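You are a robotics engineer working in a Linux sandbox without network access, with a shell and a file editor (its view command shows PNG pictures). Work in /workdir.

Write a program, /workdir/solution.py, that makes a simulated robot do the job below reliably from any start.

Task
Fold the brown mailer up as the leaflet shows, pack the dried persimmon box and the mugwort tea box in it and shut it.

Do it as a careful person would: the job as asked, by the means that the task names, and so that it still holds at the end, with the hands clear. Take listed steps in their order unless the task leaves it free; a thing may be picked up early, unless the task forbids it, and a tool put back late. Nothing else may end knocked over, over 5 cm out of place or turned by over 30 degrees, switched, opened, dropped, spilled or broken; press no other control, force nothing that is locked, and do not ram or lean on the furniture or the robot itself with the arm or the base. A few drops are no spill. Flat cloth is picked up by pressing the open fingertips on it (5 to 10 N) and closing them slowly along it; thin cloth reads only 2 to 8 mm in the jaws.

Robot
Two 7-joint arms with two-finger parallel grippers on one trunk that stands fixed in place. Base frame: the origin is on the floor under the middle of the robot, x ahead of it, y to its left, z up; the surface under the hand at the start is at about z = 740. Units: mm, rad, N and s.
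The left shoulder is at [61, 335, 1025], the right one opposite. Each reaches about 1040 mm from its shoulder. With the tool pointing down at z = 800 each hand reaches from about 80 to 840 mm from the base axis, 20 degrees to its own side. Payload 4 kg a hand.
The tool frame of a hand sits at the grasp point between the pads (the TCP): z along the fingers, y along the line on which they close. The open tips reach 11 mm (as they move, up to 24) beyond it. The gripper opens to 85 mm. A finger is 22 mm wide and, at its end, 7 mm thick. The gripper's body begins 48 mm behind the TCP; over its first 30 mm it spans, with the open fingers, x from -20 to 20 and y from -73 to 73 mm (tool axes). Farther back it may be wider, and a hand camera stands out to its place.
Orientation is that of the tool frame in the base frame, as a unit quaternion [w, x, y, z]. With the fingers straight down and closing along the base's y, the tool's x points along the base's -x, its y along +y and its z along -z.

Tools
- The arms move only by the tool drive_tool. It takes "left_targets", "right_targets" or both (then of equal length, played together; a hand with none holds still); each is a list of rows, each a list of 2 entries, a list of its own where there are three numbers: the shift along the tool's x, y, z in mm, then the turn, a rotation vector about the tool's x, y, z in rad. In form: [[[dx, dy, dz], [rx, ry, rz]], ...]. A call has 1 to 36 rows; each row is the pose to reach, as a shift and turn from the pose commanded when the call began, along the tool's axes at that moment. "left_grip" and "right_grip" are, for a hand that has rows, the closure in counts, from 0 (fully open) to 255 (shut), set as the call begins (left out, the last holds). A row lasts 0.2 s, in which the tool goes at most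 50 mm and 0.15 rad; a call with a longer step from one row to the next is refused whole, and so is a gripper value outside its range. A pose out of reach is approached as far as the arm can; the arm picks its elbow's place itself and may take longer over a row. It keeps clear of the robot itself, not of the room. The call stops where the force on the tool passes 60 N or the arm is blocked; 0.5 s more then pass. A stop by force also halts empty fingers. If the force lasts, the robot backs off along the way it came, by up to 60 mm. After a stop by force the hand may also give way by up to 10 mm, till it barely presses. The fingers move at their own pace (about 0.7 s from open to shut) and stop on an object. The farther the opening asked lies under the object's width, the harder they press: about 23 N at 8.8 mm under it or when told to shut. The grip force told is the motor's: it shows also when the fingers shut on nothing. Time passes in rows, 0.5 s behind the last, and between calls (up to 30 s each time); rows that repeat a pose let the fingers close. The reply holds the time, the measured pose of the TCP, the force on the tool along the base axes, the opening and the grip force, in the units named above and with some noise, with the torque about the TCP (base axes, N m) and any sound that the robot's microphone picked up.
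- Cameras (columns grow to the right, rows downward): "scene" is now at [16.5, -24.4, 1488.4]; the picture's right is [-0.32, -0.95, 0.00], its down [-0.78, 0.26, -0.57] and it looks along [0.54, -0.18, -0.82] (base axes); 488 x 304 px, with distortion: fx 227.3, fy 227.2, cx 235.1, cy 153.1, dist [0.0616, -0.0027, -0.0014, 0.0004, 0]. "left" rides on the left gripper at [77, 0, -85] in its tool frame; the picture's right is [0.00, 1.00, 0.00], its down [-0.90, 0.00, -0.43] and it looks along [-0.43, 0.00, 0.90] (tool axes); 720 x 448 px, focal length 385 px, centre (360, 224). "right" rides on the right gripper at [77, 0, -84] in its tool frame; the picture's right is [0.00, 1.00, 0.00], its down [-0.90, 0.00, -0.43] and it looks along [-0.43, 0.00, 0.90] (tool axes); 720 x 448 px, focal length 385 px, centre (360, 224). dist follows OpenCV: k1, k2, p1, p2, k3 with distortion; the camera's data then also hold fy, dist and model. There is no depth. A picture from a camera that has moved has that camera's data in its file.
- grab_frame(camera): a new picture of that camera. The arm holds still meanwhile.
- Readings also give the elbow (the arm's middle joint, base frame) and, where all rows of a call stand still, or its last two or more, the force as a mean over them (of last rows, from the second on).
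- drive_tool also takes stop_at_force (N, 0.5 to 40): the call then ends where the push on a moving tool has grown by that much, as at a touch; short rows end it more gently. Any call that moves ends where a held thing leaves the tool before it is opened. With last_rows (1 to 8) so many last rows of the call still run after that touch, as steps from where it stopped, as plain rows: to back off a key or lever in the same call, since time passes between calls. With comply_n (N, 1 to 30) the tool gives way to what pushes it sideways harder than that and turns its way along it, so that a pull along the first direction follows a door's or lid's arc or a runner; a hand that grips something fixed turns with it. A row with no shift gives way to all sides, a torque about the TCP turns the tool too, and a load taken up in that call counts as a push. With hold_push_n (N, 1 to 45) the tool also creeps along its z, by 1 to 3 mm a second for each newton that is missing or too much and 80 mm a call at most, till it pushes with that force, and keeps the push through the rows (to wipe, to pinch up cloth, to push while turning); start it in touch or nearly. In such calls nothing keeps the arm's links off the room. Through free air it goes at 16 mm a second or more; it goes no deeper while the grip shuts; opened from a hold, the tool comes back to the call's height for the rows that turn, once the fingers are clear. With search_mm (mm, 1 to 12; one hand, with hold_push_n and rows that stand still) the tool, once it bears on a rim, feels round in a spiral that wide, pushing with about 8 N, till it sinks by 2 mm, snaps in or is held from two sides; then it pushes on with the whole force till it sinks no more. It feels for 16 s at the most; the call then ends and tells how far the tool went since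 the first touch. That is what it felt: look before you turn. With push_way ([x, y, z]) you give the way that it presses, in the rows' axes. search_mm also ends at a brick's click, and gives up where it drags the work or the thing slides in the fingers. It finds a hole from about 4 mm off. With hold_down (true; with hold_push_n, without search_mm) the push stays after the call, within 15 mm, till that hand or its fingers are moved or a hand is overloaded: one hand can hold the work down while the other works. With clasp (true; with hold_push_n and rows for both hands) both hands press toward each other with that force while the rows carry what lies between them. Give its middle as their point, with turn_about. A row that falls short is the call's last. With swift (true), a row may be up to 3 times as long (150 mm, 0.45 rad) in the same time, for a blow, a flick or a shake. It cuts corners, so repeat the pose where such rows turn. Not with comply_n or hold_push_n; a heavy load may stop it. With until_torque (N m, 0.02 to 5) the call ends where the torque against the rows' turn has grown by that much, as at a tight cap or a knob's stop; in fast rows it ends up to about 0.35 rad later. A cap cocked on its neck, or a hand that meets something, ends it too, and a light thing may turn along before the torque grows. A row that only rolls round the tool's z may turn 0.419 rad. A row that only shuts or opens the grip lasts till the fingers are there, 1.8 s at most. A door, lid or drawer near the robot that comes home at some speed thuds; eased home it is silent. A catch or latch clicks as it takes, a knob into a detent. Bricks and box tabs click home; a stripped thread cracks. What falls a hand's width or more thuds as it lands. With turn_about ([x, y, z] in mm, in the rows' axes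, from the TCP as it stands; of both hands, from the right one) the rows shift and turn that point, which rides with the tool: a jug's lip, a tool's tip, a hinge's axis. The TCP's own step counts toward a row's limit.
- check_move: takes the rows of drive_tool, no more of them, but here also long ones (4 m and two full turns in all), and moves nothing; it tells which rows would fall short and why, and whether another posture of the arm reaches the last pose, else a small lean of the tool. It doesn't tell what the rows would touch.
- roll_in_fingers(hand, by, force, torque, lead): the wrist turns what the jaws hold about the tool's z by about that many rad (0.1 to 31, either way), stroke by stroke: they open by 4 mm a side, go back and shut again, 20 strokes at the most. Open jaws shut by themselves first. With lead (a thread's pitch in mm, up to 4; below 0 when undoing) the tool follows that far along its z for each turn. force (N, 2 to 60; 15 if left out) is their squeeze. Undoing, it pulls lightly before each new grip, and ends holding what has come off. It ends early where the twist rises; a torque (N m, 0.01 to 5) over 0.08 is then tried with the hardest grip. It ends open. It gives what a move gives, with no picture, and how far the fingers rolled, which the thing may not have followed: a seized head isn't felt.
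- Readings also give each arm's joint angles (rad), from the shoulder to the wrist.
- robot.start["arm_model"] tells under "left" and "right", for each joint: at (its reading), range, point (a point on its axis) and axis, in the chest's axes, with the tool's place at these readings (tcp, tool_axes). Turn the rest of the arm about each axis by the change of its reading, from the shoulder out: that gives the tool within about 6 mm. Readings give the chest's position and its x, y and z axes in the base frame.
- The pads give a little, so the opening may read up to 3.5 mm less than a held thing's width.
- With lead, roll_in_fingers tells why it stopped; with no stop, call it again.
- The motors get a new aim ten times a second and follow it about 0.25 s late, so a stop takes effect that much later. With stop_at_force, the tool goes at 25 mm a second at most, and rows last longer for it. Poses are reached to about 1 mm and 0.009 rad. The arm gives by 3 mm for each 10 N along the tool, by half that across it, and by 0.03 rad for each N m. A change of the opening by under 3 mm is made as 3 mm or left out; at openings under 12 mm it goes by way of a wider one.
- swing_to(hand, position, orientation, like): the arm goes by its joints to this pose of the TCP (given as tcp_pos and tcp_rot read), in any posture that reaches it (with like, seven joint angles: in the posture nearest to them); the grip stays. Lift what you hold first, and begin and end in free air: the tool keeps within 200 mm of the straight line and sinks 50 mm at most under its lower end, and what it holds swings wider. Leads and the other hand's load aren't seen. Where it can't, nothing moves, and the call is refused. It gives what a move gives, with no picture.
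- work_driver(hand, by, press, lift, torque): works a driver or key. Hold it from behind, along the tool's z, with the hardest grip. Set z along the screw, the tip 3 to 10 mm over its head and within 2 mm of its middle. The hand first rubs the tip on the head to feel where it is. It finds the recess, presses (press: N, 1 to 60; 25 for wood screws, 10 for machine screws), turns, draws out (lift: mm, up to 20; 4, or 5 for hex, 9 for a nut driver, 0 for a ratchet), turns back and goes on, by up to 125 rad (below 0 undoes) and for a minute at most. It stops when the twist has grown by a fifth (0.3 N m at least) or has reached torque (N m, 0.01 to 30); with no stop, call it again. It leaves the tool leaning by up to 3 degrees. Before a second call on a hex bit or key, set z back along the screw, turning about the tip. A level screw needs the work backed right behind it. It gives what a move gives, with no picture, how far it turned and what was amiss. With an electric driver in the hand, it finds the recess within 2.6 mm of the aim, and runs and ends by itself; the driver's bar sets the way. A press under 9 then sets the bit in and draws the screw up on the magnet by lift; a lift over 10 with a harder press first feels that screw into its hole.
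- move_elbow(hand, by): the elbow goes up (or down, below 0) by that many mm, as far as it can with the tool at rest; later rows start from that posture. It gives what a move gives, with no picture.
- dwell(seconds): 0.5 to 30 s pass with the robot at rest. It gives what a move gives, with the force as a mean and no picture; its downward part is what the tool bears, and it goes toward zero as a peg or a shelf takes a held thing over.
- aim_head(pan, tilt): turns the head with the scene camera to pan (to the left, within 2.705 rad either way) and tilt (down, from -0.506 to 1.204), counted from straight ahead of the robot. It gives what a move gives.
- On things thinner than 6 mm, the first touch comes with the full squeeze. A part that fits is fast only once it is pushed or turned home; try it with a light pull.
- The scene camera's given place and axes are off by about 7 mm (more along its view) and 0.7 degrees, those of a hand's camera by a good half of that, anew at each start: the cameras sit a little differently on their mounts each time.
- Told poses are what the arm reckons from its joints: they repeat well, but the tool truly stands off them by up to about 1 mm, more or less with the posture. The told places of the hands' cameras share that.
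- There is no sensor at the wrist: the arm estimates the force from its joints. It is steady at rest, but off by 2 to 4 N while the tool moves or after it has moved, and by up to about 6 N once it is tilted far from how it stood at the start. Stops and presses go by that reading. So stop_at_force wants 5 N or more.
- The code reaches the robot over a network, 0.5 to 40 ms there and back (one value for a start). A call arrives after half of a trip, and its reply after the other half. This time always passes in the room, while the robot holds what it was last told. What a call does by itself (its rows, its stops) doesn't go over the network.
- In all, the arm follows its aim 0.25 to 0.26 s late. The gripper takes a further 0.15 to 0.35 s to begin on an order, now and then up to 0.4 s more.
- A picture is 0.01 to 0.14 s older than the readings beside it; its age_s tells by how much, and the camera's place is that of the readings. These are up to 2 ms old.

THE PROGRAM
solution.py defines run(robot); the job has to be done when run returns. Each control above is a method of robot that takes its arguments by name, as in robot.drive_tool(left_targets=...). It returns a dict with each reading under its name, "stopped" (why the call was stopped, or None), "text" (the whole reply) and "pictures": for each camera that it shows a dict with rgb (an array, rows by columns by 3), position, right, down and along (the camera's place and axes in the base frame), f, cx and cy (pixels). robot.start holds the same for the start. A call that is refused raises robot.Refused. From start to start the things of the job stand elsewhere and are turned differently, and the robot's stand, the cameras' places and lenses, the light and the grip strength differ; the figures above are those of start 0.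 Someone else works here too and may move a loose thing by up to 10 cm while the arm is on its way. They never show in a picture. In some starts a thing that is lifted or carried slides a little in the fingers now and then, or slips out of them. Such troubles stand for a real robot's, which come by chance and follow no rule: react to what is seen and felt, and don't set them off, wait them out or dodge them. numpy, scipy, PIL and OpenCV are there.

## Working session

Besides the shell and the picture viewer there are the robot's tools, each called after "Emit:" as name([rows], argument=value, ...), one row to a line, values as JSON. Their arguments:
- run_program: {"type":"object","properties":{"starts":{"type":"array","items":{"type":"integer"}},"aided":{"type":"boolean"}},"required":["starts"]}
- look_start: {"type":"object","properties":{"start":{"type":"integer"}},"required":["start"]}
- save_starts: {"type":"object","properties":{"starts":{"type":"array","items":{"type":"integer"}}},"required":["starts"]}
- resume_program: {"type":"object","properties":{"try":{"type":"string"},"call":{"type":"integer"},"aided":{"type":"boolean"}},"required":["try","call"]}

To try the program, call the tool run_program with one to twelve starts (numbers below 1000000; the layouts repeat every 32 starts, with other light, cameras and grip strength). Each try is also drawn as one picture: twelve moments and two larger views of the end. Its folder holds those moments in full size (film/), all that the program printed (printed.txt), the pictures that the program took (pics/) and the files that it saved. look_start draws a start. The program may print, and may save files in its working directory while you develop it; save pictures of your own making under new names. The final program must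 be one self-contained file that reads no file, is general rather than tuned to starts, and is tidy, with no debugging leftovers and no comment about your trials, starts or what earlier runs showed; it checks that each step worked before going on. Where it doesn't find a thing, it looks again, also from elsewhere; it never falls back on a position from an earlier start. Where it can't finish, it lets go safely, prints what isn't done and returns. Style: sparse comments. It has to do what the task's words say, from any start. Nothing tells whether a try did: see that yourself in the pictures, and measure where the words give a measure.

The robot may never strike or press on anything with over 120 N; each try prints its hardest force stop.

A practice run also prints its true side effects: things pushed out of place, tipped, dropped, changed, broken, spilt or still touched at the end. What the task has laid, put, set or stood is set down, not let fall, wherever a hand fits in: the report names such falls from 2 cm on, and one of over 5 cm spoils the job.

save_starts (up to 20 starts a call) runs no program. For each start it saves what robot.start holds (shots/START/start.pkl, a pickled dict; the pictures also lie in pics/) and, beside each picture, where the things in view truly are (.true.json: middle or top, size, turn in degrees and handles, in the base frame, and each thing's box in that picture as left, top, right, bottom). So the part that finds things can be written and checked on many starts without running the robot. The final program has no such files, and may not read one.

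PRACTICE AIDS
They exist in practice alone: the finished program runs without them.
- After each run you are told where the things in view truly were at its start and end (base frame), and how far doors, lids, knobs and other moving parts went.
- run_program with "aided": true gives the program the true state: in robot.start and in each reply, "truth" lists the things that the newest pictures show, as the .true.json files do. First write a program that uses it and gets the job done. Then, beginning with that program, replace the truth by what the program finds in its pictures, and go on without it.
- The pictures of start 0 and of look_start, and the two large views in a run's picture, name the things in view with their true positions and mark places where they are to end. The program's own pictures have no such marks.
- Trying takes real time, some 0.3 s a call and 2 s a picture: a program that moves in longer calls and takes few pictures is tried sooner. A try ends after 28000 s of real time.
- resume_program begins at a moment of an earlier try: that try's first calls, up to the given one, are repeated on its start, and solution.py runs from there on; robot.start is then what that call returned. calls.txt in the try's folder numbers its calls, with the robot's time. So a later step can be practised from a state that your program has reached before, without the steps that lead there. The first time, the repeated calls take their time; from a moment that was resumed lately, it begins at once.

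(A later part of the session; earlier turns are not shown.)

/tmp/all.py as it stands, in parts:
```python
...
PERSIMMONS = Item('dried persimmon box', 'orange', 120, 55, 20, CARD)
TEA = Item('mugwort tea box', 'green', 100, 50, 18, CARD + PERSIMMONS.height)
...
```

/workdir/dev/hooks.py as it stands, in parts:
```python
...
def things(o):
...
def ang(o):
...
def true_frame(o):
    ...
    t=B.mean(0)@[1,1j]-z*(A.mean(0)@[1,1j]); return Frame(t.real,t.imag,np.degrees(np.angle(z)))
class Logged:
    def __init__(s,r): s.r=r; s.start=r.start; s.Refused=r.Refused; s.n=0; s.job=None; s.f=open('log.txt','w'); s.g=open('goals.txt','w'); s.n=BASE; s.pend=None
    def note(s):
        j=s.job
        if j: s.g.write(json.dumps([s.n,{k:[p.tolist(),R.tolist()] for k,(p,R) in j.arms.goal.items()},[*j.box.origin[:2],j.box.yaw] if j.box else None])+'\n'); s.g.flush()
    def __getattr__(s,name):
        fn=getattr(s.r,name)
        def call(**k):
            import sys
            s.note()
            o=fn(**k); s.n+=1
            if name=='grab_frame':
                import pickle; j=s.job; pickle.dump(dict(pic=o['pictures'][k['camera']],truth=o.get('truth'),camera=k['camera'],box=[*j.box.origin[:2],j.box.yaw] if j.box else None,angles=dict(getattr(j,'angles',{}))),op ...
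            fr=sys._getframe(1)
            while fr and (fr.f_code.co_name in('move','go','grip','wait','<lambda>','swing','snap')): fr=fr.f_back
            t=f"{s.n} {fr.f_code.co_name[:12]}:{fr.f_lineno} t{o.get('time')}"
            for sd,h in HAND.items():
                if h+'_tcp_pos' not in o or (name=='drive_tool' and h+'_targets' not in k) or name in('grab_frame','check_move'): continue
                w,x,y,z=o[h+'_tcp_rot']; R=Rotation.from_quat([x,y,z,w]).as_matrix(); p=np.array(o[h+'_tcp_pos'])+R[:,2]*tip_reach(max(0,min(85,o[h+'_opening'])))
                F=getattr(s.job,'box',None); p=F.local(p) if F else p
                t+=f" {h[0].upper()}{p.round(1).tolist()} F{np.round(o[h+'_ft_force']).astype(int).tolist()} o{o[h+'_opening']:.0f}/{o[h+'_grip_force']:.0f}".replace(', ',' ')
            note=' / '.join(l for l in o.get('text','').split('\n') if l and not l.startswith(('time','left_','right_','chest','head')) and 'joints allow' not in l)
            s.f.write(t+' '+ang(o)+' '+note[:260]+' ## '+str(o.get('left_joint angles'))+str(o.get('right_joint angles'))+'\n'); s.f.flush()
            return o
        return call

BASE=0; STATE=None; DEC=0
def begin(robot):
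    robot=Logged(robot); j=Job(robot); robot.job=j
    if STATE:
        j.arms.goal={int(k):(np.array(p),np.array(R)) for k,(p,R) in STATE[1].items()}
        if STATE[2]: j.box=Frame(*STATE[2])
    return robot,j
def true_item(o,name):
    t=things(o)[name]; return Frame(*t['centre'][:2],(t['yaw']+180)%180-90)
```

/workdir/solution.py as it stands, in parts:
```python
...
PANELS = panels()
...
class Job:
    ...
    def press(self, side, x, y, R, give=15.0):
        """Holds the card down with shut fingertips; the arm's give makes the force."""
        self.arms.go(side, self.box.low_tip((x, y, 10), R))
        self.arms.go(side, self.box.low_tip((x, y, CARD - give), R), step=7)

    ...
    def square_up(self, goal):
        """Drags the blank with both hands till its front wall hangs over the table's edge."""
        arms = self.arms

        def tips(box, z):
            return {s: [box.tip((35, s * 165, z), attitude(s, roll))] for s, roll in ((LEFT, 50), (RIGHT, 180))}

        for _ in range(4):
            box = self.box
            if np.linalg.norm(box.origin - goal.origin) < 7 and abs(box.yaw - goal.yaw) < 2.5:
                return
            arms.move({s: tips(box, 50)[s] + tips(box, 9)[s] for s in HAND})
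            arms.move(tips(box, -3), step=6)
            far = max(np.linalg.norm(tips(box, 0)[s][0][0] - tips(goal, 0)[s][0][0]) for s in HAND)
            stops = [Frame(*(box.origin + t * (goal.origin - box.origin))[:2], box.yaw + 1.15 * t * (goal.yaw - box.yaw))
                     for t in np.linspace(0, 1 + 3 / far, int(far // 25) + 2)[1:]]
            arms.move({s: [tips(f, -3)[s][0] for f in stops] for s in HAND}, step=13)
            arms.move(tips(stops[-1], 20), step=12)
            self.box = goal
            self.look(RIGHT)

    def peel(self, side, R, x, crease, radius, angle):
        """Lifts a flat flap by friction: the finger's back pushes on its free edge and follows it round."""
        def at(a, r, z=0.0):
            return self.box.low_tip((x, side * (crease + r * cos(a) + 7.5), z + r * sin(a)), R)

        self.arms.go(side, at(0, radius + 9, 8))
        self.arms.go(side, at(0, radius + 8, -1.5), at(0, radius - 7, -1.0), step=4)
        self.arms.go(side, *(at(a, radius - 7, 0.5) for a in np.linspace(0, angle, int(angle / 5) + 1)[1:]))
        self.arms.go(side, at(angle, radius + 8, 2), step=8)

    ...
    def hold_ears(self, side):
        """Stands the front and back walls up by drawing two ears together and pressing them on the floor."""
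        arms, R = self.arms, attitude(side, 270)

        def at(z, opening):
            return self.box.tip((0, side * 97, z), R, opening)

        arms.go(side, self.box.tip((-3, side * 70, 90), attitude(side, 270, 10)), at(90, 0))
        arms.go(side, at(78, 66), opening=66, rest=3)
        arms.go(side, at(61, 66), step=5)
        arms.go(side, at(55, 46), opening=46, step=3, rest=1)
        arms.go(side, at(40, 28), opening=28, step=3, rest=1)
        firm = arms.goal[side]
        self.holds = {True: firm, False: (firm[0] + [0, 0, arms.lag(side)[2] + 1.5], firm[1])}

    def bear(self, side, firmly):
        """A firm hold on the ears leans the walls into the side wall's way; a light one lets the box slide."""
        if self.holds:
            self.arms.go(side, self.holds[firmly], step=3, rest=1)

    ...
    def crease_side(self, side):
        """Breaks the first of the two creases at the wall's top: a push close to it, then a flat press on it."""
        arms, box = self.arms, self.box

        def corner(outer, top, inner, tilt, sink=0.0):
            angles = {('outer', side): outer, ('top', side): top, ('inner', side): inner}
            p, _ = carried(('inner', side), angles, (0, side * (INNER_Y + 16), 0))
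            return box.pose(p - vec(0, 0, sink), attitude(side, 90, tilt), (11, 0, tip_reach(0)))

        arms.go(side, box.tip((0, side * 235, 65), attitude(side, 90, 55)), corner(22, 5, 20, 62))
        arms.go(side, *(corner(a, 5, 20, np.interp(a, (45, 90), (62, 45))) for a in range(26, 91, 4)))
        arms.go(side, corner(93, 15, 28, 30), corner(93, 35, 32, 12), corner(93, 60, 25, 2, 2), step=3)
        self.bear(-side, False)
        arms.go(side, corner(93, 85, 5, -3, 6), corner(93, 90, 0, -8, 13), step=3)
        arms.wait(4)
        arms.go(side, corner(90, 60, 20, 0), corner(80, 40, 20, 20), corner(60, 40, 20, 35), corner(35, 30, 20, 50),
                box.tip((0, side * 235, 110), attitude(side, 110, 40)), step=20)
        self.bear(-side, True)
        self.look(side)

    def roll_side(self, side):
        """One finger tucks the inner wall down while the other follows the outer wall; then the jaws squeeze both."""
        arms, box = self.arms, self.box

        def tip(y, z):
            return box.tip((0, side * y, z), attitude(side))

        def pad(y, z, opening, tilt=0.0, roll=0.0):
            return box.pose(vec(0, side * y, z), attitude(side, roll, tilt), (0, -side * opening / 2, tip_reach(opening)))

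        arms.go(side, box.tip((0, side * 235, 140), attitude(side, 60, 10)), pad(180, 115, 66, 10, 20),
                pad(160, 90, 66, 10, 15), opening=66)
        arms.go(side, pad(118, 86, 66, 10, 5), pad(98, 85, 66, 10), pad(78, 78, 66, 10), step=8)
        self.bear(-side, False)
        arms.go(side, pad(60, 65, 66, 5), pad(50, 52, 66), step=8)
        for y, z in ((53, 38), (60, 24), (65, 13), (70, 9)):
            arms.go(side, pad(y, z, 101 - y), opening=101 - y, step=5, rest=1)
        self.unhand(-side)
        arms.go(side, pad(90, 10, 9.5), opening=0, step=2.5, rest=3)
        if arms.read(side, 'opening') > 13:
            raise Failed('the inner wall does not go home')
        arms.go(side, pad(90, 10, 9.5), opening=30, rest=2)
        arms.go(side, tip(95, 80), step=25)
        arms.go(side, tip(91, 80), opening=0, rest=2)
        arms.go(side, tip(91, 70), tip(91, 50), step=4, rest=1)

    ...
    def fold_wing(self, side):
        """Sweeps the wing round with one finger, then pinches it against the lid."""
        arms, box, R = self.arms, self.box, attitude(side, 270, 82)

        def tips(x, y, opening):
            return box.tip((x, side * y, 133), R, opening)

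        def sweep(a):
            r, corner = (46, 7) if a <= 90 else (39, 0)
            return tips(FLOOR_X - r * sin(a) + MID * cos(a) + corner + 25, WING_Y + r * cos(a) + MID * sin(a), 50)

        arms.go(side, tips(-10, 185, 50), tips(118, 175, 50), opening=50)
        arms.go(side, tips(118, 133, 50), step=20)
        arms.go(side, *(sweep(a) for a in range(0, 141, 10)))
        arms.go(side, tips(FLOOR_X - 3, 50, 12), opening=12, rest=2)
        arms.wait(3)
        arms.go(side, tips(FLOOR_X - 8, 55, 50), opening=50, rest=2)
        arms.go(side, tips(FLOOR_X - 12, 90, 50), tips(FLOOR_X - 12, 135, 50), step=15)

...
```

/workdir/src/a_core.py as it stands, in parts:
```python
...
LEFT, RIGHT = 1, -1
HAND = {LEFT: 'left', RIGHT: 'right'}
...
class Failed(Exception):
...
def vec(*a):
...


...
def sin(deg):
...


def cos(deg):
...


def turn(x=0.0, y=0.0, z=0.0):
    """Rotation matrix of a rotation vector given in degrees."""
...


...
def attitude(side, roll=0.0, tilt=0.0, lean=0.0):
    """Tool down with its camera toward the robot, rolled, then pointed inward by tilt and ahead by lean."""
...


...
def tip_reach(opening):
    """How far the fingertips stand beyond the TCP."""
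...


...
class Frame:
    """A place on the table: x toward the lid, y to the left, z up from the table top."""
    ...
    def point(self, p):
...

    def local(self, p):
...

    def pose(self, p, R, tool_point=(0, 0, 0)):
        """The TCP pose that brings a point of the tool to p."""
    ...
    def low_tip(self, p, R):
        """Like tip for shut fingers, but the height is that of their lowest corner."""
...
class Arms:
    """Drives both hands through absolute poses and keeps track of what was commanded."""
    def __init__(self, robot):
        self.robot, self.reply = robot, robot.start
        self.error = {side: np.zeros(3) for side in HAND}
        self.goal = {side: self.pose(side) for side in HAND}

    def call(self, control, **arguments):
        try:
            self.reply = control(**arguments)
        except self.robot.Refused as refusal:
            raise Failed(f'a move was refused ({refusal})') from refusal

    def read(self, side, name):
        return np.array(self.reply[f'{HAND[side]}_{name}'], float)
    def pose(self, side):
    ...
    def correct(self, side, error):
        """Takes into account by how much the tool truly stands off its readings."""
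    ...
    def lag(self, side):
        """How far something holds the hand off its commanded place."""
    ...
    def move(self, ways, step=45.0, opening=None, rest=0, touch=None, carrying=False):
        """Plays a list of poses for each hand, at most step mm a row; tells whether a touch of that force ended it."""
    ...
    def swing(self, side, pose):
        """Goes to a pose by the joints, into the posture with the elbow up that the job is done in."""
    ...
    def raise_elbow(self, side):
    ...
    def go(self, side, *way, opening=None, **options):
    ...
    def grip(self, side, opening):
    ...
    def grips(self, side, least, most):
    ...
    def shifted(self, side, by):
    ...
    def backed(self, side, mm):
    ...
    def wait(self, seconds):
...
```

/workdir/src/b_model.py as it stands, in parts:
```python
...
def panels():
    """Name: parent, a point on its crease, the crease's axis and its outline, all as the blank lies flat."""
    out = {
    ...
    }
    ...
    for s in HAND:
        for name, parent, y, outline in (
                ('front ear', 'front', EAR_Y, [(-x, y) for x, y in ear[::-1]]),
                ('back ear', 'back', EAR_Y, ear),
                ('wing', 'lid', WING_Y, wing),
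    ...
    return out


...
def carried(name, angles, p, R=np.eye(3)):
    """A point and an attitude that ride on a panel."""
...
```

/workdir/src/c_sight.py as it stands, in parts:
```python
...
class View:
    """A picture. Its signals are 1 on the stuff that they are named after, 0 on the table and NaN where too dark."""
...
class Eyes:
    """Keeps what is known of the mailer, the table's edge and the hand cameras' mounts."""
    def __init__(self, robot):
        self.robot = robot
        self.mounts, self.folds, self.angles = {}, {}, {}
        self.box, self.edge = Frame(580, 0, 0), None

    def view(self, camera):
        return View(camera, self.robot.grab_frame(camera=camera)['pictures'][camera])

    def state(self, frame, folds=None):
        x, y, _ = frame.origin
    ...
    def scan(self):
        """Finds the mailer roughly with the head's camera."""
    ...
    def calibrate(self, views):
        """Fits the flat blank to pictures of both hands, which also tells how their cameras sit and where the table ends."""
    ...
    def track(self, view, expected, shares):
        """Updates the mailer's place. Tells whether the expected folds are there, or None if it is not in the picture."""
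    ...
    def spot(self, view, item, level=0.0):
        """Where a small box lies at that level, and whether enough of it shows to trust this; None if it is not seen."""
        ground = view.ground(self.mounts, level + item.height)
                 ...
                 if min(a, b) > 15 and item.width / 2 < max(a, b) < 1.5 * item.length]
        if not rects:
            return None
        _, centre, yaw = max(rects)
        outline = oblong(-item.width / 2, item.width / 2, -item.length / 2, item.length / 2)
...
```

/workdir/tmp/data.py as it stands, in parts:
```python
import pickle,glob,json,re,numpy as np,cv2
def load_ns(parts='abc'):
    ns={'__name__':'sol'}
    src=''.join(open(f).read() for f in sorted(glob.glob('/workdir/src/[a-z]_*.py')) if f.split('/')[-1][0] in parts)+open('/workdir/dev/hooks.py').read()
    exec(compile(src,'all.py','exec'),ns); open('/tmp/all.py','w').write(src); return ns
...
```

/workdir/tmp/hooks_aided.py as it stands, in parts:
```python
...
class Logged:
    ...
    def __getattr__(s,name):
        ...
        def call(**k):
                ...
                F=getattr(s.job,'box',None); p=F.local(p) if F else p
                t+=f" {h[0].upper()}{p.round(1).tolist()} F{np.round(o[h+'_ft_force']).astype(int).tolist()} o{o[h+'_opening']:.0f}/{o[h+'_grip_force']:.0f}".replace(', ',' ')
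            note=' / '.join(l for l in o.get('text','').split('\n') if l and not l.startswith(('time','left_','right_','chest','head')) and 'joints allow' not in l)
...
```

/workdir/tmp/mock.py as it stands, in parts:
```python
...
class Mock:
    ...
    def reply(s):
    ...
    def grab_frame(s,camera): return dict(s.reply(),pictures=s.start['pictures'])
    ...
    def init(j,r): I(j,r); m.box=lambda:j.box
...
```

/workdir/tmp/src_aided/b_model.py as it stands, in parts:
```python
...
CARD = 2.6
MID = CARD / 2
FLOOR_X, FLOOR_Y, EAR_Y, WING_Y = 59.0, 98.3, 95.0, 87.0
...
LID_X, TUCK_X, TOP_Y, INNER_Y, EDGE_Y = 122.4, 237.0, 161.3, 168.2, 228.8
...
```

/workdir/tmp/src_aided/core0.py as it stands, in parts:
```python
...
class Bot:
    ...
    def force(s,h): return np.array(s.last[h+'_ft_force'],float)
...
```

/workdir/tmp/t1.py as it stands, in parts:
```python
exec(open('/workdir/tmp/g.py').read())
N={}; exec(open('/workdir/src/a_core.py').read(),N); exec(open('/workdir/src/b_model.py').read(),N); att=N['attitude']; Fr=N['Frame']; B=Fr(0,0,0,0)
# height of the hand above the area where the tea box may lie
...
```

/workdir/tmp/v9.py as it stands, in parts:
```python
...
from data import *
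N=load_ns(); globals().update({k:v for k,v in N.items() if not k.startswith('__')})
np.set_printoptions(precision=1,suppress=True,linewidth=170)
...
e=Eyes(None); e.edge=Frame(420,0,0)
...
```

```bash
cd /workdir && cat > src/m_job.py <<'E'

# ---------------------------------------------------------------- the job

Hold = namedtuple('Hold', 'side name opening way_out')


def apart(a, b):
    """How far two places lie apart, in mm and in degrees."""
    return vec(np.linalg.norm(a.origin - b.origin), abs((a.yaw - b.yaw + 90) % 180 - 90))


def walls(back, front, spread):
    return {'back': (back, spread), 'front': (front, spread)}


def side_wall(side, outer, top, inner, spread):
    return {('outer', side): (outer, spread), ('top', side): (top, spread), ('inner', side): (inner, spread)}


class Job:
    def __init__(self, robot):
        self.arms, self.eyes = Arms(robot), Eyes(robot)
        self.goal = self.held = self.bearing = None
        self.places = {}

    @property
    def box(self):
        return self.eyes.box

    def steps(self):
        """What is to be done, what does it, and what tells that it is done."""
        def shows(side, folds, shares=(0, 0.25, 0.5)):
            return partial(self.look, side, folds, shares)

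        yield 'find the things', self.survey, lambda: self.goal is not None
        yield "bring the blank to the table's edge", self.square_up, self.squared
        yield 'raise the back wall', self.raise_back, shows(RIGHT, {'back': (76, 6), 'lid': (-7, 3), ('wing', RIGHT): (6, 3)})
        yield 'raise the front wall', self.raise_front, shows(RIGHT, {'front': (77, 6)})
        for side in (RIGHT, LEFT):
            ears = {('front ear', side): (89, 4), ('back ear', side): (89, 4)}
            yield f'fold the {HAND[side]} ears in', partial(self.fold_ears, side), shows(side, walls(63, 65, 5) | ears)
        for side in (LEFT, RIGHT):
            wall = f'the {HAND[side]} wall'
            yield f'raise {wall}', partial(self.raise_side, side), shows(side, side_wall(side, 39, 3, 19, 5))
            yield f'crease {wall}', partial(self.crease_side, side), shows(side, side_wall(side, 52, 52, 20, 6))
            yield f'lock {wall}', partial(self.roll_side, side), shows(-side, walls(89, 89, 2) | side_wall(side, 89.6, 93, 87, 1))
        for item in (PERSIMMONS, TEA):
            yield f'pack the {item.name}', partial(self.pack, item), partial(self.packed, item)
        yield 'fold the tuck flap', self.fold_tuck, shows(RIGHT, {'back': (91, 2), 'tuck': (80, 5)})
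        for side in (RIGHT, LEFT):
            yield f'fold the {HAND[side]} wing', partial(self.fold_wing, side), shows(side, {('wing', side): (96, 4)})
        yield 'shut the lid', self.shut_lid, shows(LEFT, {'lid': (89, 3), 'tuck': (91, 1)}, (0, 0.25, 0.5, 0.7, 0.85))

    def attempt(self, action, done, tries=4):
        for n in range(tries):
            try:
                if n:
                    self.clear()
                    if done():
                        return
                action()
                if done():
                    return
                trouble = Failed('the pictures do not show it done')
            except Failed as failure:
                trouble = failure
        raise trouble

    def clear(self):
        """Sets down what is carried, lets go of everything and takes both hands out of the way."""
        arms, holder = self.arms, self.held and self.held.side
        for side in sorted(HAND, key=lambda side: side == holder):
            with suppress(Failed):
                if side == holder:
                    self.release()
                elif arms.read(side, 'grip_force') > 10 and arms.grips(side, 1, 70):
                    if arms.grips(side, 15, 70):
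                        arms.go(side, arms.shifted(side, (0, 0, -90)), step=5, touch=6)
                    arms.grip(side, arms.read(side, 'opening') + 10)
            with suppress(Failed):
                arms.go(side, arms.backed(side, 40), step=15)
            with suppress(Failed):
                p, R = arms.goal[side]
                x, y, z = self.box.local(p)
                arms.go(side, *((self.box.point((x, out, max(z, 150))), R) for out in (y, side * max(side * y, 250))))
            arms.swing(side, self.park(side))

    # ------------------------------------------------------------ looking

    def stand(self):
        """A place near the mailer around which both hands move freely."""
        return Frame(*np.clip(self.box.origin[:2], (520, -190), (610, 80)), 0)

    def park(self, side, y=330):
        return self.stand().tip((60, side * y, 230), attitude(side, 270))

    def vantage(self, side, frame=None):
        return (frame or self.box).tip((-30, side * 205, 195), attitude(side, 180, 25, 15))

    def look(self, side, expected=None, shares=()):
        """Sees where the mailer stands now and tells whether it has the expected folds."""
        for _ in range(4):
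            before = self.box
            self.arms.go(side, self.vantage(side), opening=0)
            there = self.eyes.track(self.eyes.view(HAND[side]), expected or {}, shares)
            if there is None:
                self.eyes.scan()
            elif apart(before, self.box)[0] < 25:
                return there
        raise Failed('the mailer cannot be made out')

    def find(self, item, side):
        """Searches the table for a small box, on that side first."""
        for side in (side, -side):
            if self.held and self.held.side == side:
                self.release()
            for y in (330, 450, 220):
                self.arms.go(side, self.park(side, y), opening=0)
                place, sure = self.eyes.spot(self.eyes.view(HAND[side]), item)
                if sure:
                    return place
            self.arms.go(side, self.park(side))
        raise Failed(f'the {item.name} is nowhere to be seen')

    def survey(self):
        arms, eyes = self.arms, self.eyes
        eyes.scan()
        for side in (RIGHT, LEFT):
            arms.swing(side, self.park(side))
        arms.move({side: [arms.goal[side]] for side in HAND}, opening=dict.fromkeys(HAND, 0))
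        views, stand = [eyes.view(camera) for camera in HAND.values()], self.stand()
        for side in HAND:
            overhead = stand.tip((-40, -side * 110, 260), attitude(-side, 45, 20))
            arms.move({side: [self.vantage(side, stand)], -side: [overhead]})
            views += [eyes.view(HAND[side]), eyes.view(HAND[-side])]
        eyes.calibrate(views)
        for side, camera in HAND.items():
            arms.correct(side, vec(*(eyes.mounts[camera, i] for i in range(3))))
        arms.go(LEFT, self.vantage(LEFT, stand))
        for item, side in ((PERSIMMONS, LEFT), (TEA, RIGHT)):
            sightings = (eyes.spot(view, item) for view in views)
            self.places[item] = next((place for place, sure in sightings if sure), None) or self.find(item, side)
        y = 0.0
        for place in self.places.values():
            other = eyes.edge.local(place.origin)[1]
            y = min(y, other - 245) if self.side_of(place) == LEFT else max(y, other + 300)
        self.goal = Frame(*eyes.edge.point((85, y, 0))[:2], eyes.edge.yaw)

    def side_of(self, place):
        return LEFT if place.origin[1] > self.box.origin[1] else RIGHT

    # ------------------------------------------------------------ holding

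    def press(self, side, x, y, R, give=15.0):
        """Holds the card down with shut fingertips; the arm's give makes the force."""
        self.arms.go(side, self.box.low_tip((x, y, 10), R))
        self.arms.go(side, self.box.low_tip((x, y, CARD - give), R), step=7)

    def lift_off(self, side, up=35.0):
        self.arms.go(side, self.arms.shifted(side, (0, 0, up)), step=12)

    def hold(self, side, take):
        """Has one hand keep the mailer in place, and the other look at it afresh."""
        if not self.held or self.held[:2] != (side, take.__name__):
            self.release()
            self.held = Hold(side, take.__name__, *take(side))
            self.look(-side)

    def release(self):
        if self.held:
            side, _, opening, (first, *rest) = self.held
            self.held = self.bearing = None
            self.arms.go(side, first, opening=opening, step=8)
            self.arms.go(side, *rest)
            self.arms.go(side, self.vantage(side), opening=0)

    def hold_floor(self, side):
        box = self.box
        if side == LEFT:
            x, R = 15, attitude(side, 10, 25)
            way = [box.tip((-30, 190, 170), attitude(side, 40, 25)), box.tip((0, 75, 100), R)]
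        else:
            x, R = -3, attitude(side, 270, 15)
            way = [box.low_tip((-8, -150, 150), R), box.low_tip((x, -70, 85), R)]
        way.append(box.low_tip((x, side * 55, 30), R))
        self.arms.go(side, *way, opening=0)
        self.press(side, x, side * 55, R)
        return 0, way[::-1]

    def hold_ears(self, side):
        """Stands the front and back walls up by drawing two ears together and pressing them on the floor."""
        arms = self.arms

        def at(z, opening):
            return self.box.tip((0, side * 97, z), attitude(side, 270), opening)

        way = [self.box.tip((-20, side * 190, 170), attitude(side, 270, 15)), at(110, 60)]
        arms.go(side, *way)
        arms.go(side, at(78, 66), opening=66, rest=3)
        arms.go(side, at(61, 66), step=5)
        arms.go(side, at(55, 46), opening=46, step=3, rest=1)
        arms.go(side, at(40, 28), opening=28, step=3, rest=1)
        if arms.lag(side)[2] < 3.5:
            raise Failed('the fingers missed the ears')
        self.bearing = {True: arms.goal[side], False: arms.shifted(side, (0, 0, arms.lag(side)[2] + 1.5))}
        self.eyes.folds.update(walls(92, 92, 2), lid=(-10, 3))
        return 60, [at(66, 60), *way[::-1]]

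    def bear(self, side, firmly):
        """A firm hold on the ears leans the walls into the side wall's way; a light one lets the box slide."""
        if self.bearing:
            self.arms.go(side, self.bearing[firmly], step=3, rest=1)

    def hold_wall_top(self, side):
        R = attitude(side)
        way = [self.box.tip((-30, side * 190, 160), attitude(side, 20, 15)), self.box.tip((0, side * 91, 115), R)]
        self.arms.go(side, *way, opening=0)
        self.arms.go(side, self.box.tip((0, side * 91, 74), R))
        self.arms.go(side, self.box.tip((0, side * 91, 50), R), step=4, rest=3)
        return 0, [self.box.tip((0, side * 91, 75), R), *way[::-1]]

    def hold_wall(self, side):
        """Grips a side wall, with the hand leaning out of the way; the first pose keeps the wrist from going straight."""
        arms, R = self.arms, attitude(side, lean=42)
        way = [self.box.tip((-65, side * 140, 140), attitude(side, 15, -5, 5)), self.box.tip((-39, side * 94.8, 92), R, 9)]
        arms.go(side, *way, opening=32)
        way.append(self.box.tip((-26, side * 94.8, 52), R, 9))
        arms.go(side, way[-1], step=12)
        arms.grip(side, 0)
        if not arms.grips(side, 5, 14):
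            raise Failed('the fingers missed the wall')
        return 32, way[::-1]

    # ------------------------------------------------------------ folding

    def squared(self, slack=1.0):
        x, y, _ = self.goal.local(self.box.origin)
        return max(abs(x) / 5, abs(y) / 12, abs(self.box.yaw - self.goal.yaw) / 2.5) < slack

    def square_up(self):
        """Drags the blank with both hands till its front wall hangs over the table's edge."""
        arms, goal = self.arms, self.goal

        def tips(box, z):
            return {s: [box.tip((35, s * 165, z), attitude(s, roll))] for s, roll in ((LEFT, 50), (RIGHT, 180))}

        for _ in range(5):
            box = self.box
            if self.squared():
                return
            arms.move({s: tips(box, 50)[s] + tips(box, 9)[s] for s in HAND}, opening=dict.fromkeys(HAND, 0))
            arms.move(tips(box, -3), step=6)
            far = max(np.linalg.norm(tips(box, 0)[s][0][0] - tips(goal, 0)[s][0][0]) for s in HAND)
            stops = [Frame(*(box.origin + t * (goal.origin - box.origin))[:2], box.yaw + 1.15 * t * (goal.yaw - box.yaw))
                     for t in np.linspace(0, 1 + 3 / far, int(far // 25) + 2)[1:]]
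            arms.move({s: [tips(f, -3)[s][0] for f in stops] for s in HAND}, step=13)
            arms.move(tips(stops[-1], 20), step=12)
            self.eyes.box = goal
            self.look(RIGHT)

    def peel(self, side, R, x, crease, radius, angle):
        """Lifts a flat flap by friction: the finger's back pushes on its free edge and follows it round."""
        def at(a, r, z=0.0):
            return self.box.low_tip((x, side * (crease + r * cos(a) + 7.5), z + r * sin(a)), R)

        self.arms.go(side, at(0, radius + 9, 50), at(0, radius + 9, 8), opening=0)
        self.arms.go(side, at(0, radius + 8, -1.5), at(0, radius - 7, -1.0), step=4)
        self.arms.go(side, *(at(a, radius - 7, 0.5) for a in np.linspace(0, angle, int(angle / 5) + 1)[1:]))
        self.arms.go(side, at(angle, radius + 8, 2), step=8)

    def raise_back(self):
        """Peels up a wing of the lid and, gripping it, folds the back wall far enough over to keep its bend."""
        self.square_up()
        arms, box = self.arms, self.box
        holding = attitude(LEFT, 20, lean=22)
        arms.go(LEFT, box.low_tip((192, 45, 50), holding), opening=0)
        self.press(LEFT, 192, 45, holding)
        self.peel(RIGHT, attitude(RIGHT, 180, lean=10), 188, WING_Y, 54.5, 75)
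        self.lift_off(LEFT)

        def wing(back, lid, fold, twist=0.0, depth=0.0):
            angles = {'back': back, 'lid': lid, ('wing', RIGHT): fold}
            R = turn(y=twist) @ attitude(RIGHT, 180, tilt=90)
            return box.tip(*carried(('wing', RIGHT), angles, (190, -123 + depth, MID), R), CARD)

        def through(*knots):
            return [wing(*(vec(*a) + t * (vec(*b) - a))) for a, b in zip(knots, knots[1:]) for t in np.arange(1, 7) / 6]

        holding = attitude(LEFT, 0, lean=44)
        arms.move({LEFT: [box.low_tip((-35, 10, 40), holding)],
                   RIGHT: [box.tip((190, -165, 75), attitude(RIGHT, 180, tilt=30)), wing(0, 0, 33, depth=-35)]},
                  opening={RIGHT: 24})
        self.press(LEFT, -35, 10, holding, 12)
        arms.go(RIGHT, wing(0, 0, 33), step=12)
        self.pinch(RIGHT, arms.goal[RIGHT])
        most = (138, -12, -12, 14)
        arms.go(RIGHT, *through((0, 0, 33, 0), (30, 0, 15, 0), (65, -3, 0, 4), (100, -8, -8, 10), most), carrying=True)
        arms.wait(7)
        arms.go(RIGHT, *through(most, (108, -6, -6, 6), (78, 0, 4, 0)))
        arms.grip(RIGHT, 30)
        arms.go(RIGHT, arms.backed(RIGHT, 70), step=20)
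        self.lift_off(LEFT)
        arms.go(LEFT, box.low_tip((15, 55, 45), attitude(LEFT, 10, 25)), box.tip((-30, 190, 170), attitude(LEFT, 40, 25)))

    def pinch(self, side, pose):
        self.arms.go(side, pose, opening=0, step=4, rest=2)
        if not self.arms.grips(side, 1.2, 6):
            raise Failed('the fingers missed the card')

    def raise_front(self):
        """Reaches under the overhanging wall from beyond the table's edge and pushes it over."""
        if not self.squared(2):
            self.square_up()
        self.hold(LEFT, self.hold_floor)
        arms, box, R = self.arms, self.box, attitude(RIGHT, lean=40)

        def nose(x, z):
            return box.pose(vec(x, -30, z), R, (-11, 0, tip_reach(0)))

        def under(a):
            overlap = 32 - a / 4
            return nose(-FLOOR_X - 62.5 * cos(a) + overlap * cos(50), 62.5 * sin(a) - overlap * sin(50))

        def behind(a, r=43.0):
            return nose(-FLOOR_X - r * cos(a) - MID * sin(a), MID + r * sin(a) - MID * cos(a))

        aside = box.tip((-90, -140, 140), attitude(RIGHT, 30, 5, 10))
        arms.go(RIGHT, aside, nose(-128, 45), nose(-128, 10))
        arms.go(RIGHT, nose(-128, -33), nose(-101, -33), step=20)
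        arms.go(RIGHT, *(under(a) for a in range(0, 50, 7)), *(behind(a) for a in range(58, 143, 7)))
        arms.wait(7)
        arms.go(RIGHT, *(behind(a) for a in (120, 100, 80)), nose(-105, 60), step=15)
        arms.go(RIGHT, nose(-105, 95), aside)

    def fold_ears(self, side):
        self.hold(-side, self.hold_floor)
        arms, box, R = self.arms, self.box, attitude(side, 180, tilt=55)
        arms.raise_elbow(side)
        arms.go(side, box.tip((-87, side * 190, 90), R))
        for end in (-1, 1):
            def at(inward, out):
                return box.tip((end * (65 - inward), side * (EAR_Y + out + 4.3), 32), R)

            def sweep(a):
                r, corner = (44, -11) if a <= 90 else (np.interp(a, (90, 150), (22, 43)), 11)
                return at(r * sin(a) - MID * cos(a) + corner, r * cos(a) + MID * sin(a))

            arms.go(side, at(-22, 75))
            arms.go(side, at(-22, 42), step=20)
            arms.go(side, *(sweep(a) for a in (*range(0, 161, 10), 167)))
            arms.wait(4)
            arms.go(side, at(34, -15), at(34, 75), step=20)

    def raise_side(self, side):
        """Peels up the side flap's end, slips the fingertips under it and sweeps the outer wall up."""
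        self.hold(-side, self.hold_floor if side == LEFT else self.hold_wall_top)
        self.peel(side, attitude(side, 180), 0, 166, 63.3, 60)
        self.look(side, {('top', side): (2, 2), ('inner', side): (16, 10)})
        arms, box = self.arms, self.box

        def tip(y, z, tilt):
            return box.tip((0, side * y, z), attitude(side, 180, tilt))

        def sweep(a):
            r = np.interp(a, (0, 20, 50), (128, 120, 114))
            return tip(FLOOR_Y + r * cos(a), r * sin(a), np.interp(a, (12, 45), (28, 55)))

        arms.go(side, tip(245, 60, 20))
        arms.go(side, tip(243, 40, 20), tip(240, 7, 28), tip(227, 7, 28), step=15)
        arms.go(side, *(sweep(a) for a in np.arange(8, 105, 4)))
        arms.go(side, *(sweep(a) for a in (85, 70, 55, 40)), tip(235, 70, 55))

    def crease_side(self, side):
        """Breaks the first of the two creases at the wall's top: a push close to it, then a flat press on it."""
        self.hold(-side, self.hold_ears if side == LEFT else self.hold_wall_top)
        arms, box = self.arms, self.box

        def corner(outer, top, inner, tilt, sink=0.0):
            angles = {('outer', side): outer, ('top', side): top, ('inner', side): inner}
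            p, _ = carried(('inner', side), angles, (0, side * (INNER_Y + 16), 0))
            return box.pose(p - vec(0, 0, sink), attitude(side, 90, tilt), (11, 0, tip_reach(0)))

        arms.go(side, box.tip((0, side * 235, 65), attitude(side, 90, 55)), corner(22, 5, 20, 62))
        arms.go(side, *(corner(a, 5, 20, np.interp(a, (45, 90), (62, 45))) for a in range(26, 91, 4)))
        arms.go(side, corner(93, 15, 28, 30), corner(93, 35, 32, 12), corner(93, 60, 25, 2, 2), step=3)
        self.bear(-side, False)
        arms.go(side, corner(93, 85, 5, -3, 6), corner(93, 90, 0, -8, 13), step=3)
        arms.wait(4)
        arms.go(side, corner(90, 60, 20, 0), corner(80, 40, 20, 20), corner(60, 40, 20, 35), corner(35, 30, 20, 50),
                box.tip((0, side * 235, 110), attitude(side, 110, 40)), step=20)
        self.bear(-side, True)

    def roll_side(self, side):
        """One finger tucks the inner wall down while the other follows the outer wall; then the jaws squeeze both."""
        self.hold(-side, self.hold_ears if side == LEFT else self.hold_wall_top)
        arms, box, clicks = self.arms, self.box, self.arms.clicks

        def pad(y, z, opening, tilt=0.0, roll=0.0):
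            return box.pose(vec(0, side * y, z), attitude(side, roll, tilt), (0, -side * opening / 2, tip_reach(opening)))

        arms.go(side, box.tip((0, side * 235, 140), attitude(side, 60, 10)), pad(180, 115, 66, 10, 20),
                pad(160, 90, 66, 10, 15), opening=66)
        arms.go(side, pad(118, 86, 66, 10, 5), pad(98, 85, 66, 10), pad(78, 78, 66, 10), step=8)
        self.bear(-side, False)
        arms.go(side, pad(60, 65, 66, 5), pad(50, 52, 66), step=8)
        for y, z in ((53, 38), (60, 24), (65, 13), (70, 9)):
            arms.go(side, pad(y, z, 101 - y), opening=101 - y, step=5, rest=1)
        self.release()
        arms.go(side, pad(90, 10, 9.5), opening=0, step=2.5, rest=3)
        if not arms.grips(side, 5, 13):
            raise Failed('the inner wall does not go home')
        arms.go(side, pad(90, 10, 9.5), opening=30, rest=2)
        arms.go(side, box.tip((0, side * 95, 90), attitude(side)), step=25)
        self.held = Hold(side, 'hold_wall_top', *self.hold_wall_top(side))
        if arms.clicks < clicks + 2:
            arms.go(side, arms.shifted(side, (0, 0, -7)), step=2, rest=8)
            arms.go(side, arms.shifted(side, (0, 0, 7)))

    # ------------------------------------------------------------ packing

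    def approach(self, side, item):
        """Brings the open jaws over a small box and follows it till it lies still."""
        arms, near = self.arms, False
        for _ in range(10):
            was = self.places[item]
            if near:
                arms.go(side, was.tip((0, 0, 40), attitude(side, 270), item.width), opening=76)
            else:
                x, y, _ = was.origin
                arms.go(side, Frame(min(x, 700), y, 0).tip((0, -side * 10, 170), attitude(side, 270)), opening=76)
            place, sure = self.eyes.spot(self.eyes.view(HAND[side]), item)
            if place is None and not near:
                place = self.find(item, side)
            if place:
                place = self.places[item] = Frame(*place.origin[:2], side * ((side * place.yaw + 145) % 180 - 145))
                if self.side_of(place) != side:
                    break
                if near and sure and max(apart(was, place)) < 4:
                    return place
            near = sure
        raise Failed(f'the {item.name} cannot be got at')

    def pack(self, item):
        side = self.side_of(self.places[item])
        self.hold(-side, self.hold_wall)
        place = self.approach(side, item)
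        arms, box, R, z = self.arms, self.box, attitude(side, 270), max(5.0, 12.5 - item.level)

        def at(x, y, height):
            return box.tip((x, side * y, z + height), R, item.width)

        if arms.go(side, place.tip((0, 0, z), R, item.width), step=10, touch=10):
            raise Failed(f'the fingers came down on the {item.name}')
        arms.grip(side, 0)
        if not arms.grips(side, item.width - 5, item.width + 3):
            raise Failed(f'the fingers missed the {item.name}')
        arms.go(side, arms.shifted(side, (0, 0, 15)), step=10, carrying=True)
        x, y, _ = box.local(place.origin)
        arms.go(side, at(max(x - 30, 20), max(side * y - 30, 225), 15), at(20, 225, 15), at(-8, 195, 20), at(-8, 178, 76),
                at(-8, 10, 76), at(2, 10, 60), at(2, 10, item.level + 15), step=30, carrying=True)
        arms.go(side, at(2, 10, item.level - 1), step=5)
        arms.go(side, arms.goal[side], opening=item.width + 4, rest=2)
        arms.go(side, at(2, 10, 60), at(-10, 25, 95), step=20)
        arms.go(side, box.tip((-30, side * 150, 150), attitude(side, 270, 15)))

    def packed(self, item):
        """Tells whether a small box lies flat in the mailer, clear of its walls."""
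        side = -self.held.side if self.held else RIGHT
        self.look(side)
        place, sure = self.eyes.spot(self.eyes.latest, item, item.level)
        return sure and all(abs(self.box.local(place.origin)[:2]) < (30, 40))

    # ------------------------------------------------------------ shutting

    def fold_tuck(self):
        self.hold(LEFT, self.hold_wall)
        arms, box = self.arms, self.box

        def flap(fold, y=57.0, lid=0.0):
            angles = {'back': 90, 'lid': lid, 'tuck': fold}
            return box.tip(*carried('tuck', angles, (270, -y, MID), attitude(RIGHT, 0, 90)), CARD)

        arms.go(RIGHT, box.tip((0, -150, 190), attitude(RIGHT, 270, 40)), flap(5, 135, -5), opening=76)
        arms.go(RIGHT, flap(5, lid=-5), step=20)
        self.pinch(RIGHT, flap(0))
        arms.go(RIGHT, *(flap(a) for a in range(8, 137, 8)), carrying=True)
        arms.wait(6)
        arms.go(RIGHT, *(flap(a) for a in range(128, 79, -8)))
        arms.grip(RIGHT, 30)
        arms.go(RIGHT, flap(80, 165), step=25)

    def fold_wing(self, side):
        """Sweeps the wing round with one finger, then pinches it against the lid."""
        self.hold(-side, self.hold_wall)
        arms, box = self.arms, self.box

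        def tips(x, y, opening):
            return box.tip((x, side * y, 133), attitude(side, 270, 82), opening)

        def sweep(a):
            r, corner = (46, 7) if a <= 90 else (39, 0)
            return tips(FLOOR_X - r * sin(a) + MID * cos(a) + corner + 25, WING_Y + r * cos(a) + MID * sin(a), 50)

        arms.go(side, tips(-10, 185, 50), tips(118, 175, 50), opening=50)
        arms.go(side, tips(118, 133, 50), step=20)
        arms.go(side, *(sweep(a) for a in range(0, 141, 10)))
        arms.go(side, tips(FLOOR_X - 3, 50, 12), opening=12, rest=2)
        arms.wait(3)
        arms.go(side, tips(FLOOR_X - 8, 55, 50), opening=50, rest=2)
        arms.go(side, tips(FLOOR_X - 12, 90, 50), tips(FLOOR_X - 12, 135, 50), step=15)
        arms.go(side, box.tip((-10, side * 190, 150), attitude(side, 270, 60)))

    def shut_lid(self):
        """The left jaws sit astride the tuck flap's crease and steer it in; the right hand presses the lid home."""
        self.hold(RIGHT, self.hold_wall)
        arms, box = self.arms, self.box

        def astride(lid, tuck, opening, lean=0.0):
            p, _ = carried('tuck', {'back': 90, 'lid': lid, 'tuck': tuck}, (TUCK_X + 34, 22, 0))
            return box.pose(p, attitude(LEFT, 270, 0, lean), (0, -opening / 2, tip_reach(opening)))

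        def on_lid(lid, above=0.0):
            p, _ = carried('lid', {'back': 90, 'lid': lid}, (LID_X + 85, -62, 0))
            return box.pose(p + vec(0, 0, above), attitude(RIGHT, 270, 25), (11, 0, tip_reach(0)))

        arms.go(LEFT, box.tip((40, 170, 235), attitude(LEFT, 270, 40)), box.tip((50, 22, 225), attitude(LEFT, 270), 60), opening=60)
        arms.go(LEFT, astride(0, 65, 60), step=15)
        arms.go(LEFT, *(astride(0, a, 60) for a in range(70, 125, 6)))
        arms.go(LEFT, astride(2, 124, 31), opening=31, step=8, rest=2)
        arms.go(LEFT, *(astride(a, 122, 31) for a in range(8, 25, 4)))
        self.held = None
        arms.grip(RIGHT, 32)
        arms.go(RIGHT, arms.backed(RIGHT, 45), box.tip((-65, -200, 140), attitude(RIGHT, 15, -5, 5)))
        arms.go(RIGHT, box.tip((-15, -200, 150), attitude(RIGHT, 270, 25)), opening=0)
        arms.go(LEFT, *(astride(a, 120, 36, (a - 24) * 0.55) for a in range(28, 69, 4)), opening=36)
        arms.go(RIGHT, on_lid(68, 25), on_lid(68, 8), on_lid(69), step=20)
        arms.go(LEFT, arms.backed(LEFT, 60), opening=48, step=12)
        arms.go(RIGHT, *(on_lid(a) for a in range(72, 91, 2)), on_lid(90, -5), on_lid(90, -10))
        arms.wait(5)
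        self.lift_off(RIGHT, 50)
        arms.move({side: [self.vantage(side)] for side in HAND})


def run(robot):
    job = Job(robot)
    steps = list(job.steps())
    for n, (_, action, done) in enumerate(steps):
        try:
            job.attempt(action, done)
        except Failed as failure:
            with suppress(Failed):
                job.clear()
            print(f'Gave up, since {failure}. Not done:', '; '.join(what for what, _, _ in steps[n:]))
            return
    print('The mailer is folded up, packed and shut.')
E
python3 - <<'E'
import re
p='/workdir/src/a_core.py'; s=open(p).read()
s=s.replace("""        self.robot, self.reply = robot, robot.start
""","""        self.robot, self.reply, self.clicks = robot, robot.start, 0
""")
s=s.replace("""            raise Failed(f'a move was refused ({refusal})') from refusal
""","""            raise Failed(f'a move was refused ({refusal})') from refusal
        self.clicks += self.reply['text'].count('click')
""")
open(p,'w').write(s)
p='/workdir/src/c_sight.py'; s=open(p).read()
s=s.replace("""        self.mounts, self.folds, self.angles = {}, {}, {}
        self.box, self.edge = Frame(580, 0, 0), None

    def view(self, camera):
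        return View(camera, self.robot.grab_frame(camera=camera)['pictures'][camera])
""","""        self.mounts, self.folds, self.angles = {}, {}, {}
        self.box, self.edge, self.latest = Frame(580, 0, 0), None, None

    def view(self, camera):
        self.latest = View(camera, self.robot.grab_frame(camera=camera)['pictures'][camera])
        return self.latest
""")
s=s.replace('''"""Where a small box lies at that level, and whether enough of it shows to trust this; None if it is not seen."""''','''"""Where a small box lies at that level, if it is seen, and whether enough of it shows to trust this."""''')
s=s.replace("""        if not rects:
            return None
""","""        if not rects:
            return None, False
""")
open(p,'w').write(s)
E
```

```text
(no output)
```

```bash
cd /workdir && python3 - <<'E'
p='/workdir/src/m_job.py'; s=open(p).read()
def rep(a,b):
    global s
    assert s.count(a)==1,(a,s.count(a)); s=s.replace(a,b)
rep('''    def hold(self, side, take):
        """Has one hand keep the mailer in place, and the other look at it afresh."""
        if not self.held or self.held[:2] != (side, take.__name__):
            self.release()
            self.held = Hold(side, take.__name__, *take(side))
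            self.look(-side)

    def release(self):
        if self.held:
            side, _, opening, (first, *rest) = self.held
            self.held = self.bearing = None
            self.arms.go(side, first, opening=opening, step=8)
''','''    def hold(self, side, take):
        """Has one hand keep the mailer in place, and the other look at it afresh."""
        if not self.held or self.held[:2] != (side, take):
            self.release()
            self.held = Hold(side, take, *take(side))
            self.look(-side)

    def release(self):
        if self.bearing:
            self.eyes.folds.update(walls(63, 65, 5), lid=(-7, 3))
        if self.held:
            side, _, opening, (first, *rest) = self.held
            self.held = self.bearing = None
            self.arms.go(side, first, opening=opening, step=6, rest=2)
''')
rep("'side name opening way_out'","'side take opening way_out'")
rep('''        R = attitude(side)
        way = [self.box.tip((-30, side * 190, 160), attitude(side, 20, 15)), self.box.tip((0, side * 91, 115), R)]
        self.arms.go(side, *way, opening=0)
        self.arms.go(side, self.box.tip((0, side * 91, 74), R))
        self.arms.go(side, self.box.tip((0, side * 91, 50), R), step=4, rest=3)
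        return 0, [self.box.tip((0, side * 91, 75), R), *way[::-1]]
''','''        high, near, down = (self.box.tip((0, side * 91, z), attitude(side)) for z in (115, 74, 50))
        self.arms.go(side, high, opening=0)
        self.arms.go(side, near)
        self.arms.go(side, down, step=4, rest=3)
        return 0, [near, high]
''')
rep("Hold(side, 'hold_wall_top', *self","Hold(side, self.hold_wall_top, *self")
rep("""shows(RIGHT, {'back': (76, 6), 'lid': (-7, 3), ('wing', RIGHT): (6, 3)})""","""shows(RIGHT, {'back': (76, 6), 'lid': (-7, 3)} | wings)""")
rep("""        yield 'find the things',""","""        wings = {('wing', side): (2, 3) for side in HAND}
        yield 'find the things',""")
open(p,'w').write(s)

p='/workdir/dev/hooks.py'; s=open(p).read()
s=s[:s.index('class Logged:')]+'''class Logged:
    def __init__(s,r): s.r=r; s.start=r.start; s.Refused=r.Refused; s.job=None; s.f=open('log.txt','w'); s.n=BASE; s.last=r.start
    def say(s,t): s.f.write(f'{s.n} >> {t}\\n'); s.f.flush()
    def __getattr__(s,name):
        fn=getattr(s.r,name)
        def call(**k):
            import sys
            try: o=fn(**k)
            except s.Refused as e: s.n+=1; s.say(f'REFUSED {name} {e}'); raise
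            s.n+=1; s.last=o
            if name=='grab_frame':
                j=s.job; pickle.dump(dict(pic=o['pictures'][k['camera']],truth=o.get('truth'),camera=k['camera'],state=freeze(j)),open(f'v{s.n:03d}.pkl','wb'))
            fr=sys._getframe(1)
            while fr and (fr.f_code.co_name in('call','move','go','grip','wait','<lambda>','swing','view','<listcomp>')): fr=fr.f_back
            t=f"{s.n} {fr.f_code.co_name[:12]}:{fr.f_lineno} t{o.get('time')}"
            for sd,h in HAND.items():
                if h+'_tcp_pos' not in o or (name=='drive_tool' and h+'_targets' not in k) or name in('grab_frame','check_move') or k.get('hand',h)!=h: continue
                w,x,y,z=o[h+'_tcp_rot']; R=Rotation.from_quat([x,y,z,w]).as_matrix(); p=np.array(o[h+'_tcp_pos'])+R[:,2]*tip_reach(max(0,min(85,o[h+'_opening'])))
                p=s.job.box.local(p+s.job.arms.error[sd])
                t+=f" {h[0].upper()}{p.round(1).tolist()} F{np.round(o[h+'_ft_force']).astype(int).tolist()} o{o[h+'_opening']:.0f}/{o[h+'_grip_force']:.0f}".replace(', ',' ')
            note=' / '.join(l for l in o.get('text','').split('\\n') if l and not l.startswith(('time','left_','right_','chest','head')) and 'joints allow' not in l)
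            s.f.write(t+' '+ang(o)+' '+note[:260]+' ## '+str(o.get('left_joint angles'))+str(o.get('right_joint angles'))+'\\n'); s.f.flush()
            return o
        return call

import pickle,base64,zlib
BASE=0; STATE=None; DEC=0
def freeze(j):
    f=lambda F:F and (*map(float,F.origin[:2]),float(F.yaw)); e=j.eyes
    return dict(goal=f(j.goal),places={i.name:f(p) for i,p in j.places.items()},held=j.held and (j.held[0],j.held[1].__name__,*j.held[2:]),bearing=j.bearing,
                box=f(e.box),edge=f(e.edge),mounts=dict(e.mounts),folds=dict(e.folds),error=dict(j.arms.error),aim=dict(j.arms.goal))
def thaw(j,d):
    f=lambda t:t and Frame(*t); e=j.eyes
    j.goal=f(d['goal']); j.places={i:f(d['places'][i.name]) for i in(PERSIMMONS,TEA) if i.name in d['places']}; h=d['held']; j.held=h and Hold(h[0],getattr(j,h[1]),*h[2:]); j.bearing=d['bearing']
    e.box=f(d['box']); e.edge=f(d['edge']); e.mounts=dict(d['mounts']); e.folds=dict(d['folds']); j.arms.error=d['error']; j.arms.goal=d['aim']
def brief(a): return ' '.join((k[:2] if isinstance(k,str) else 'LR'[k[1]<0]+''.join(w[0] for w in k[0].split()))+'=%.0f'%v for k,v in a.items() if k in PANELS)
def watched(robot):
    robot=Logged(robot); init,steps,track,spot,clear=Job.__init__,Job.steps,Eyes.track,Eyes.spot,Job.clear
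    def new_init(j,r):
        init(j,r); robot.job=j
        if STATE: thaw(j,STATE)
    def new_steps(j):
        for i,(what,action,done) in enumerate(steps(j)):
            def act(i=i,what=what,action=action):
                robot.say(f'STEP {i} {what}'); pickle.dump(dict(freeze(j),step=i),open(f's{robot.n:03d}.pkl','wb'))
                try: action()
                except Failed as e: robot.say(f'FAILED {e}'); print(robot.n,what,'FAILED',e); raise
            def check(what=what,done=done):
                try: r=done()
                except Failed as e: robot.say(f'CHECK FAILED {e}'); print(robot.n,what,'CHECK FAILED',e); raise
                if not r: robot.say('NOT DONE'); print(robot.n,what,'NOT DONE')
                return r
            if not STATE or i>=STATE['step']: yield what,act,check
    def new_track(e,view,expected,*a):
        r=track(e,view,expected,*a); t=''
        if robot.last.get('truth') and 'brown mailer' in things(robot.last):
            F=true_frame(robot.last); t=str(np.round([*F.local(e.box.origin)[:2],e.box.yaw-F.yaw],1).tolist())
        robot.say(f'track {r} err{t} '+brief({k:v for k,v in e.angles.items() if k in expected})); return r
    def new_spot(e,view,item,*a):
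        p,sure=spot(e,view,item,*a); t=''
        if p and robot.last.get('truth') and item.name in things(robot.last):
            T=things(robot.last)[item.name]; t=f"true {T['centre']} {T['yaw']} tilt {T['tilt']}"
        robot.say(f"spot {item.name[:7]} {p and np.round([*p.origin[:2],p.yaw],1).tolist()} {sure} {t}"); return p,sure
    Job.__init__,Job.steps,Eyes.track,Eyes.spot=new_init,new_steps,new_track,new_spot
    return robot
plain_run=run
def run(robot): plain_run(watched(robot))
'''
open(p,'w').write(s)
E
cat > mk.sh <<'E'
#!/bin/bash
# mk.sh [TRY CALL] [< extra.py] : dev build
cd /workdir; cat src/[a-z]_*.py dev/hooks.py > solution.py
if [ -n "$1" ]; then echo "BASE=$2" >> solution.py
python3 - "$(ls runs/$1*/s$(printf %03d $2).pkl)" >> solution.py <<'P'
import sys,base64,zlib
print("STATE=pickle.loads(zlib.decompress(base64.b64decode(%r)))"%base64.b64encode(zlib.compress(open(sys.argv[1],'rb').read())))
P
fi
[ -t 0 ] || cat >> solution.py
E
./mk.sh < /dev/null; python3 -c "import ast;ast.parse(open('solution.py').read())"; python3 -m pyflakes solution.py 2>&1 | head; sed -i 's/^N=load_ns()/N=load_ns()/' tmp/v9.py; sed -i "s/def load_ns(parts='abc')/def load_ns(parts='abcm')/" tmp/data.py
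```

```text
python3.13: No module named pyflakes
```

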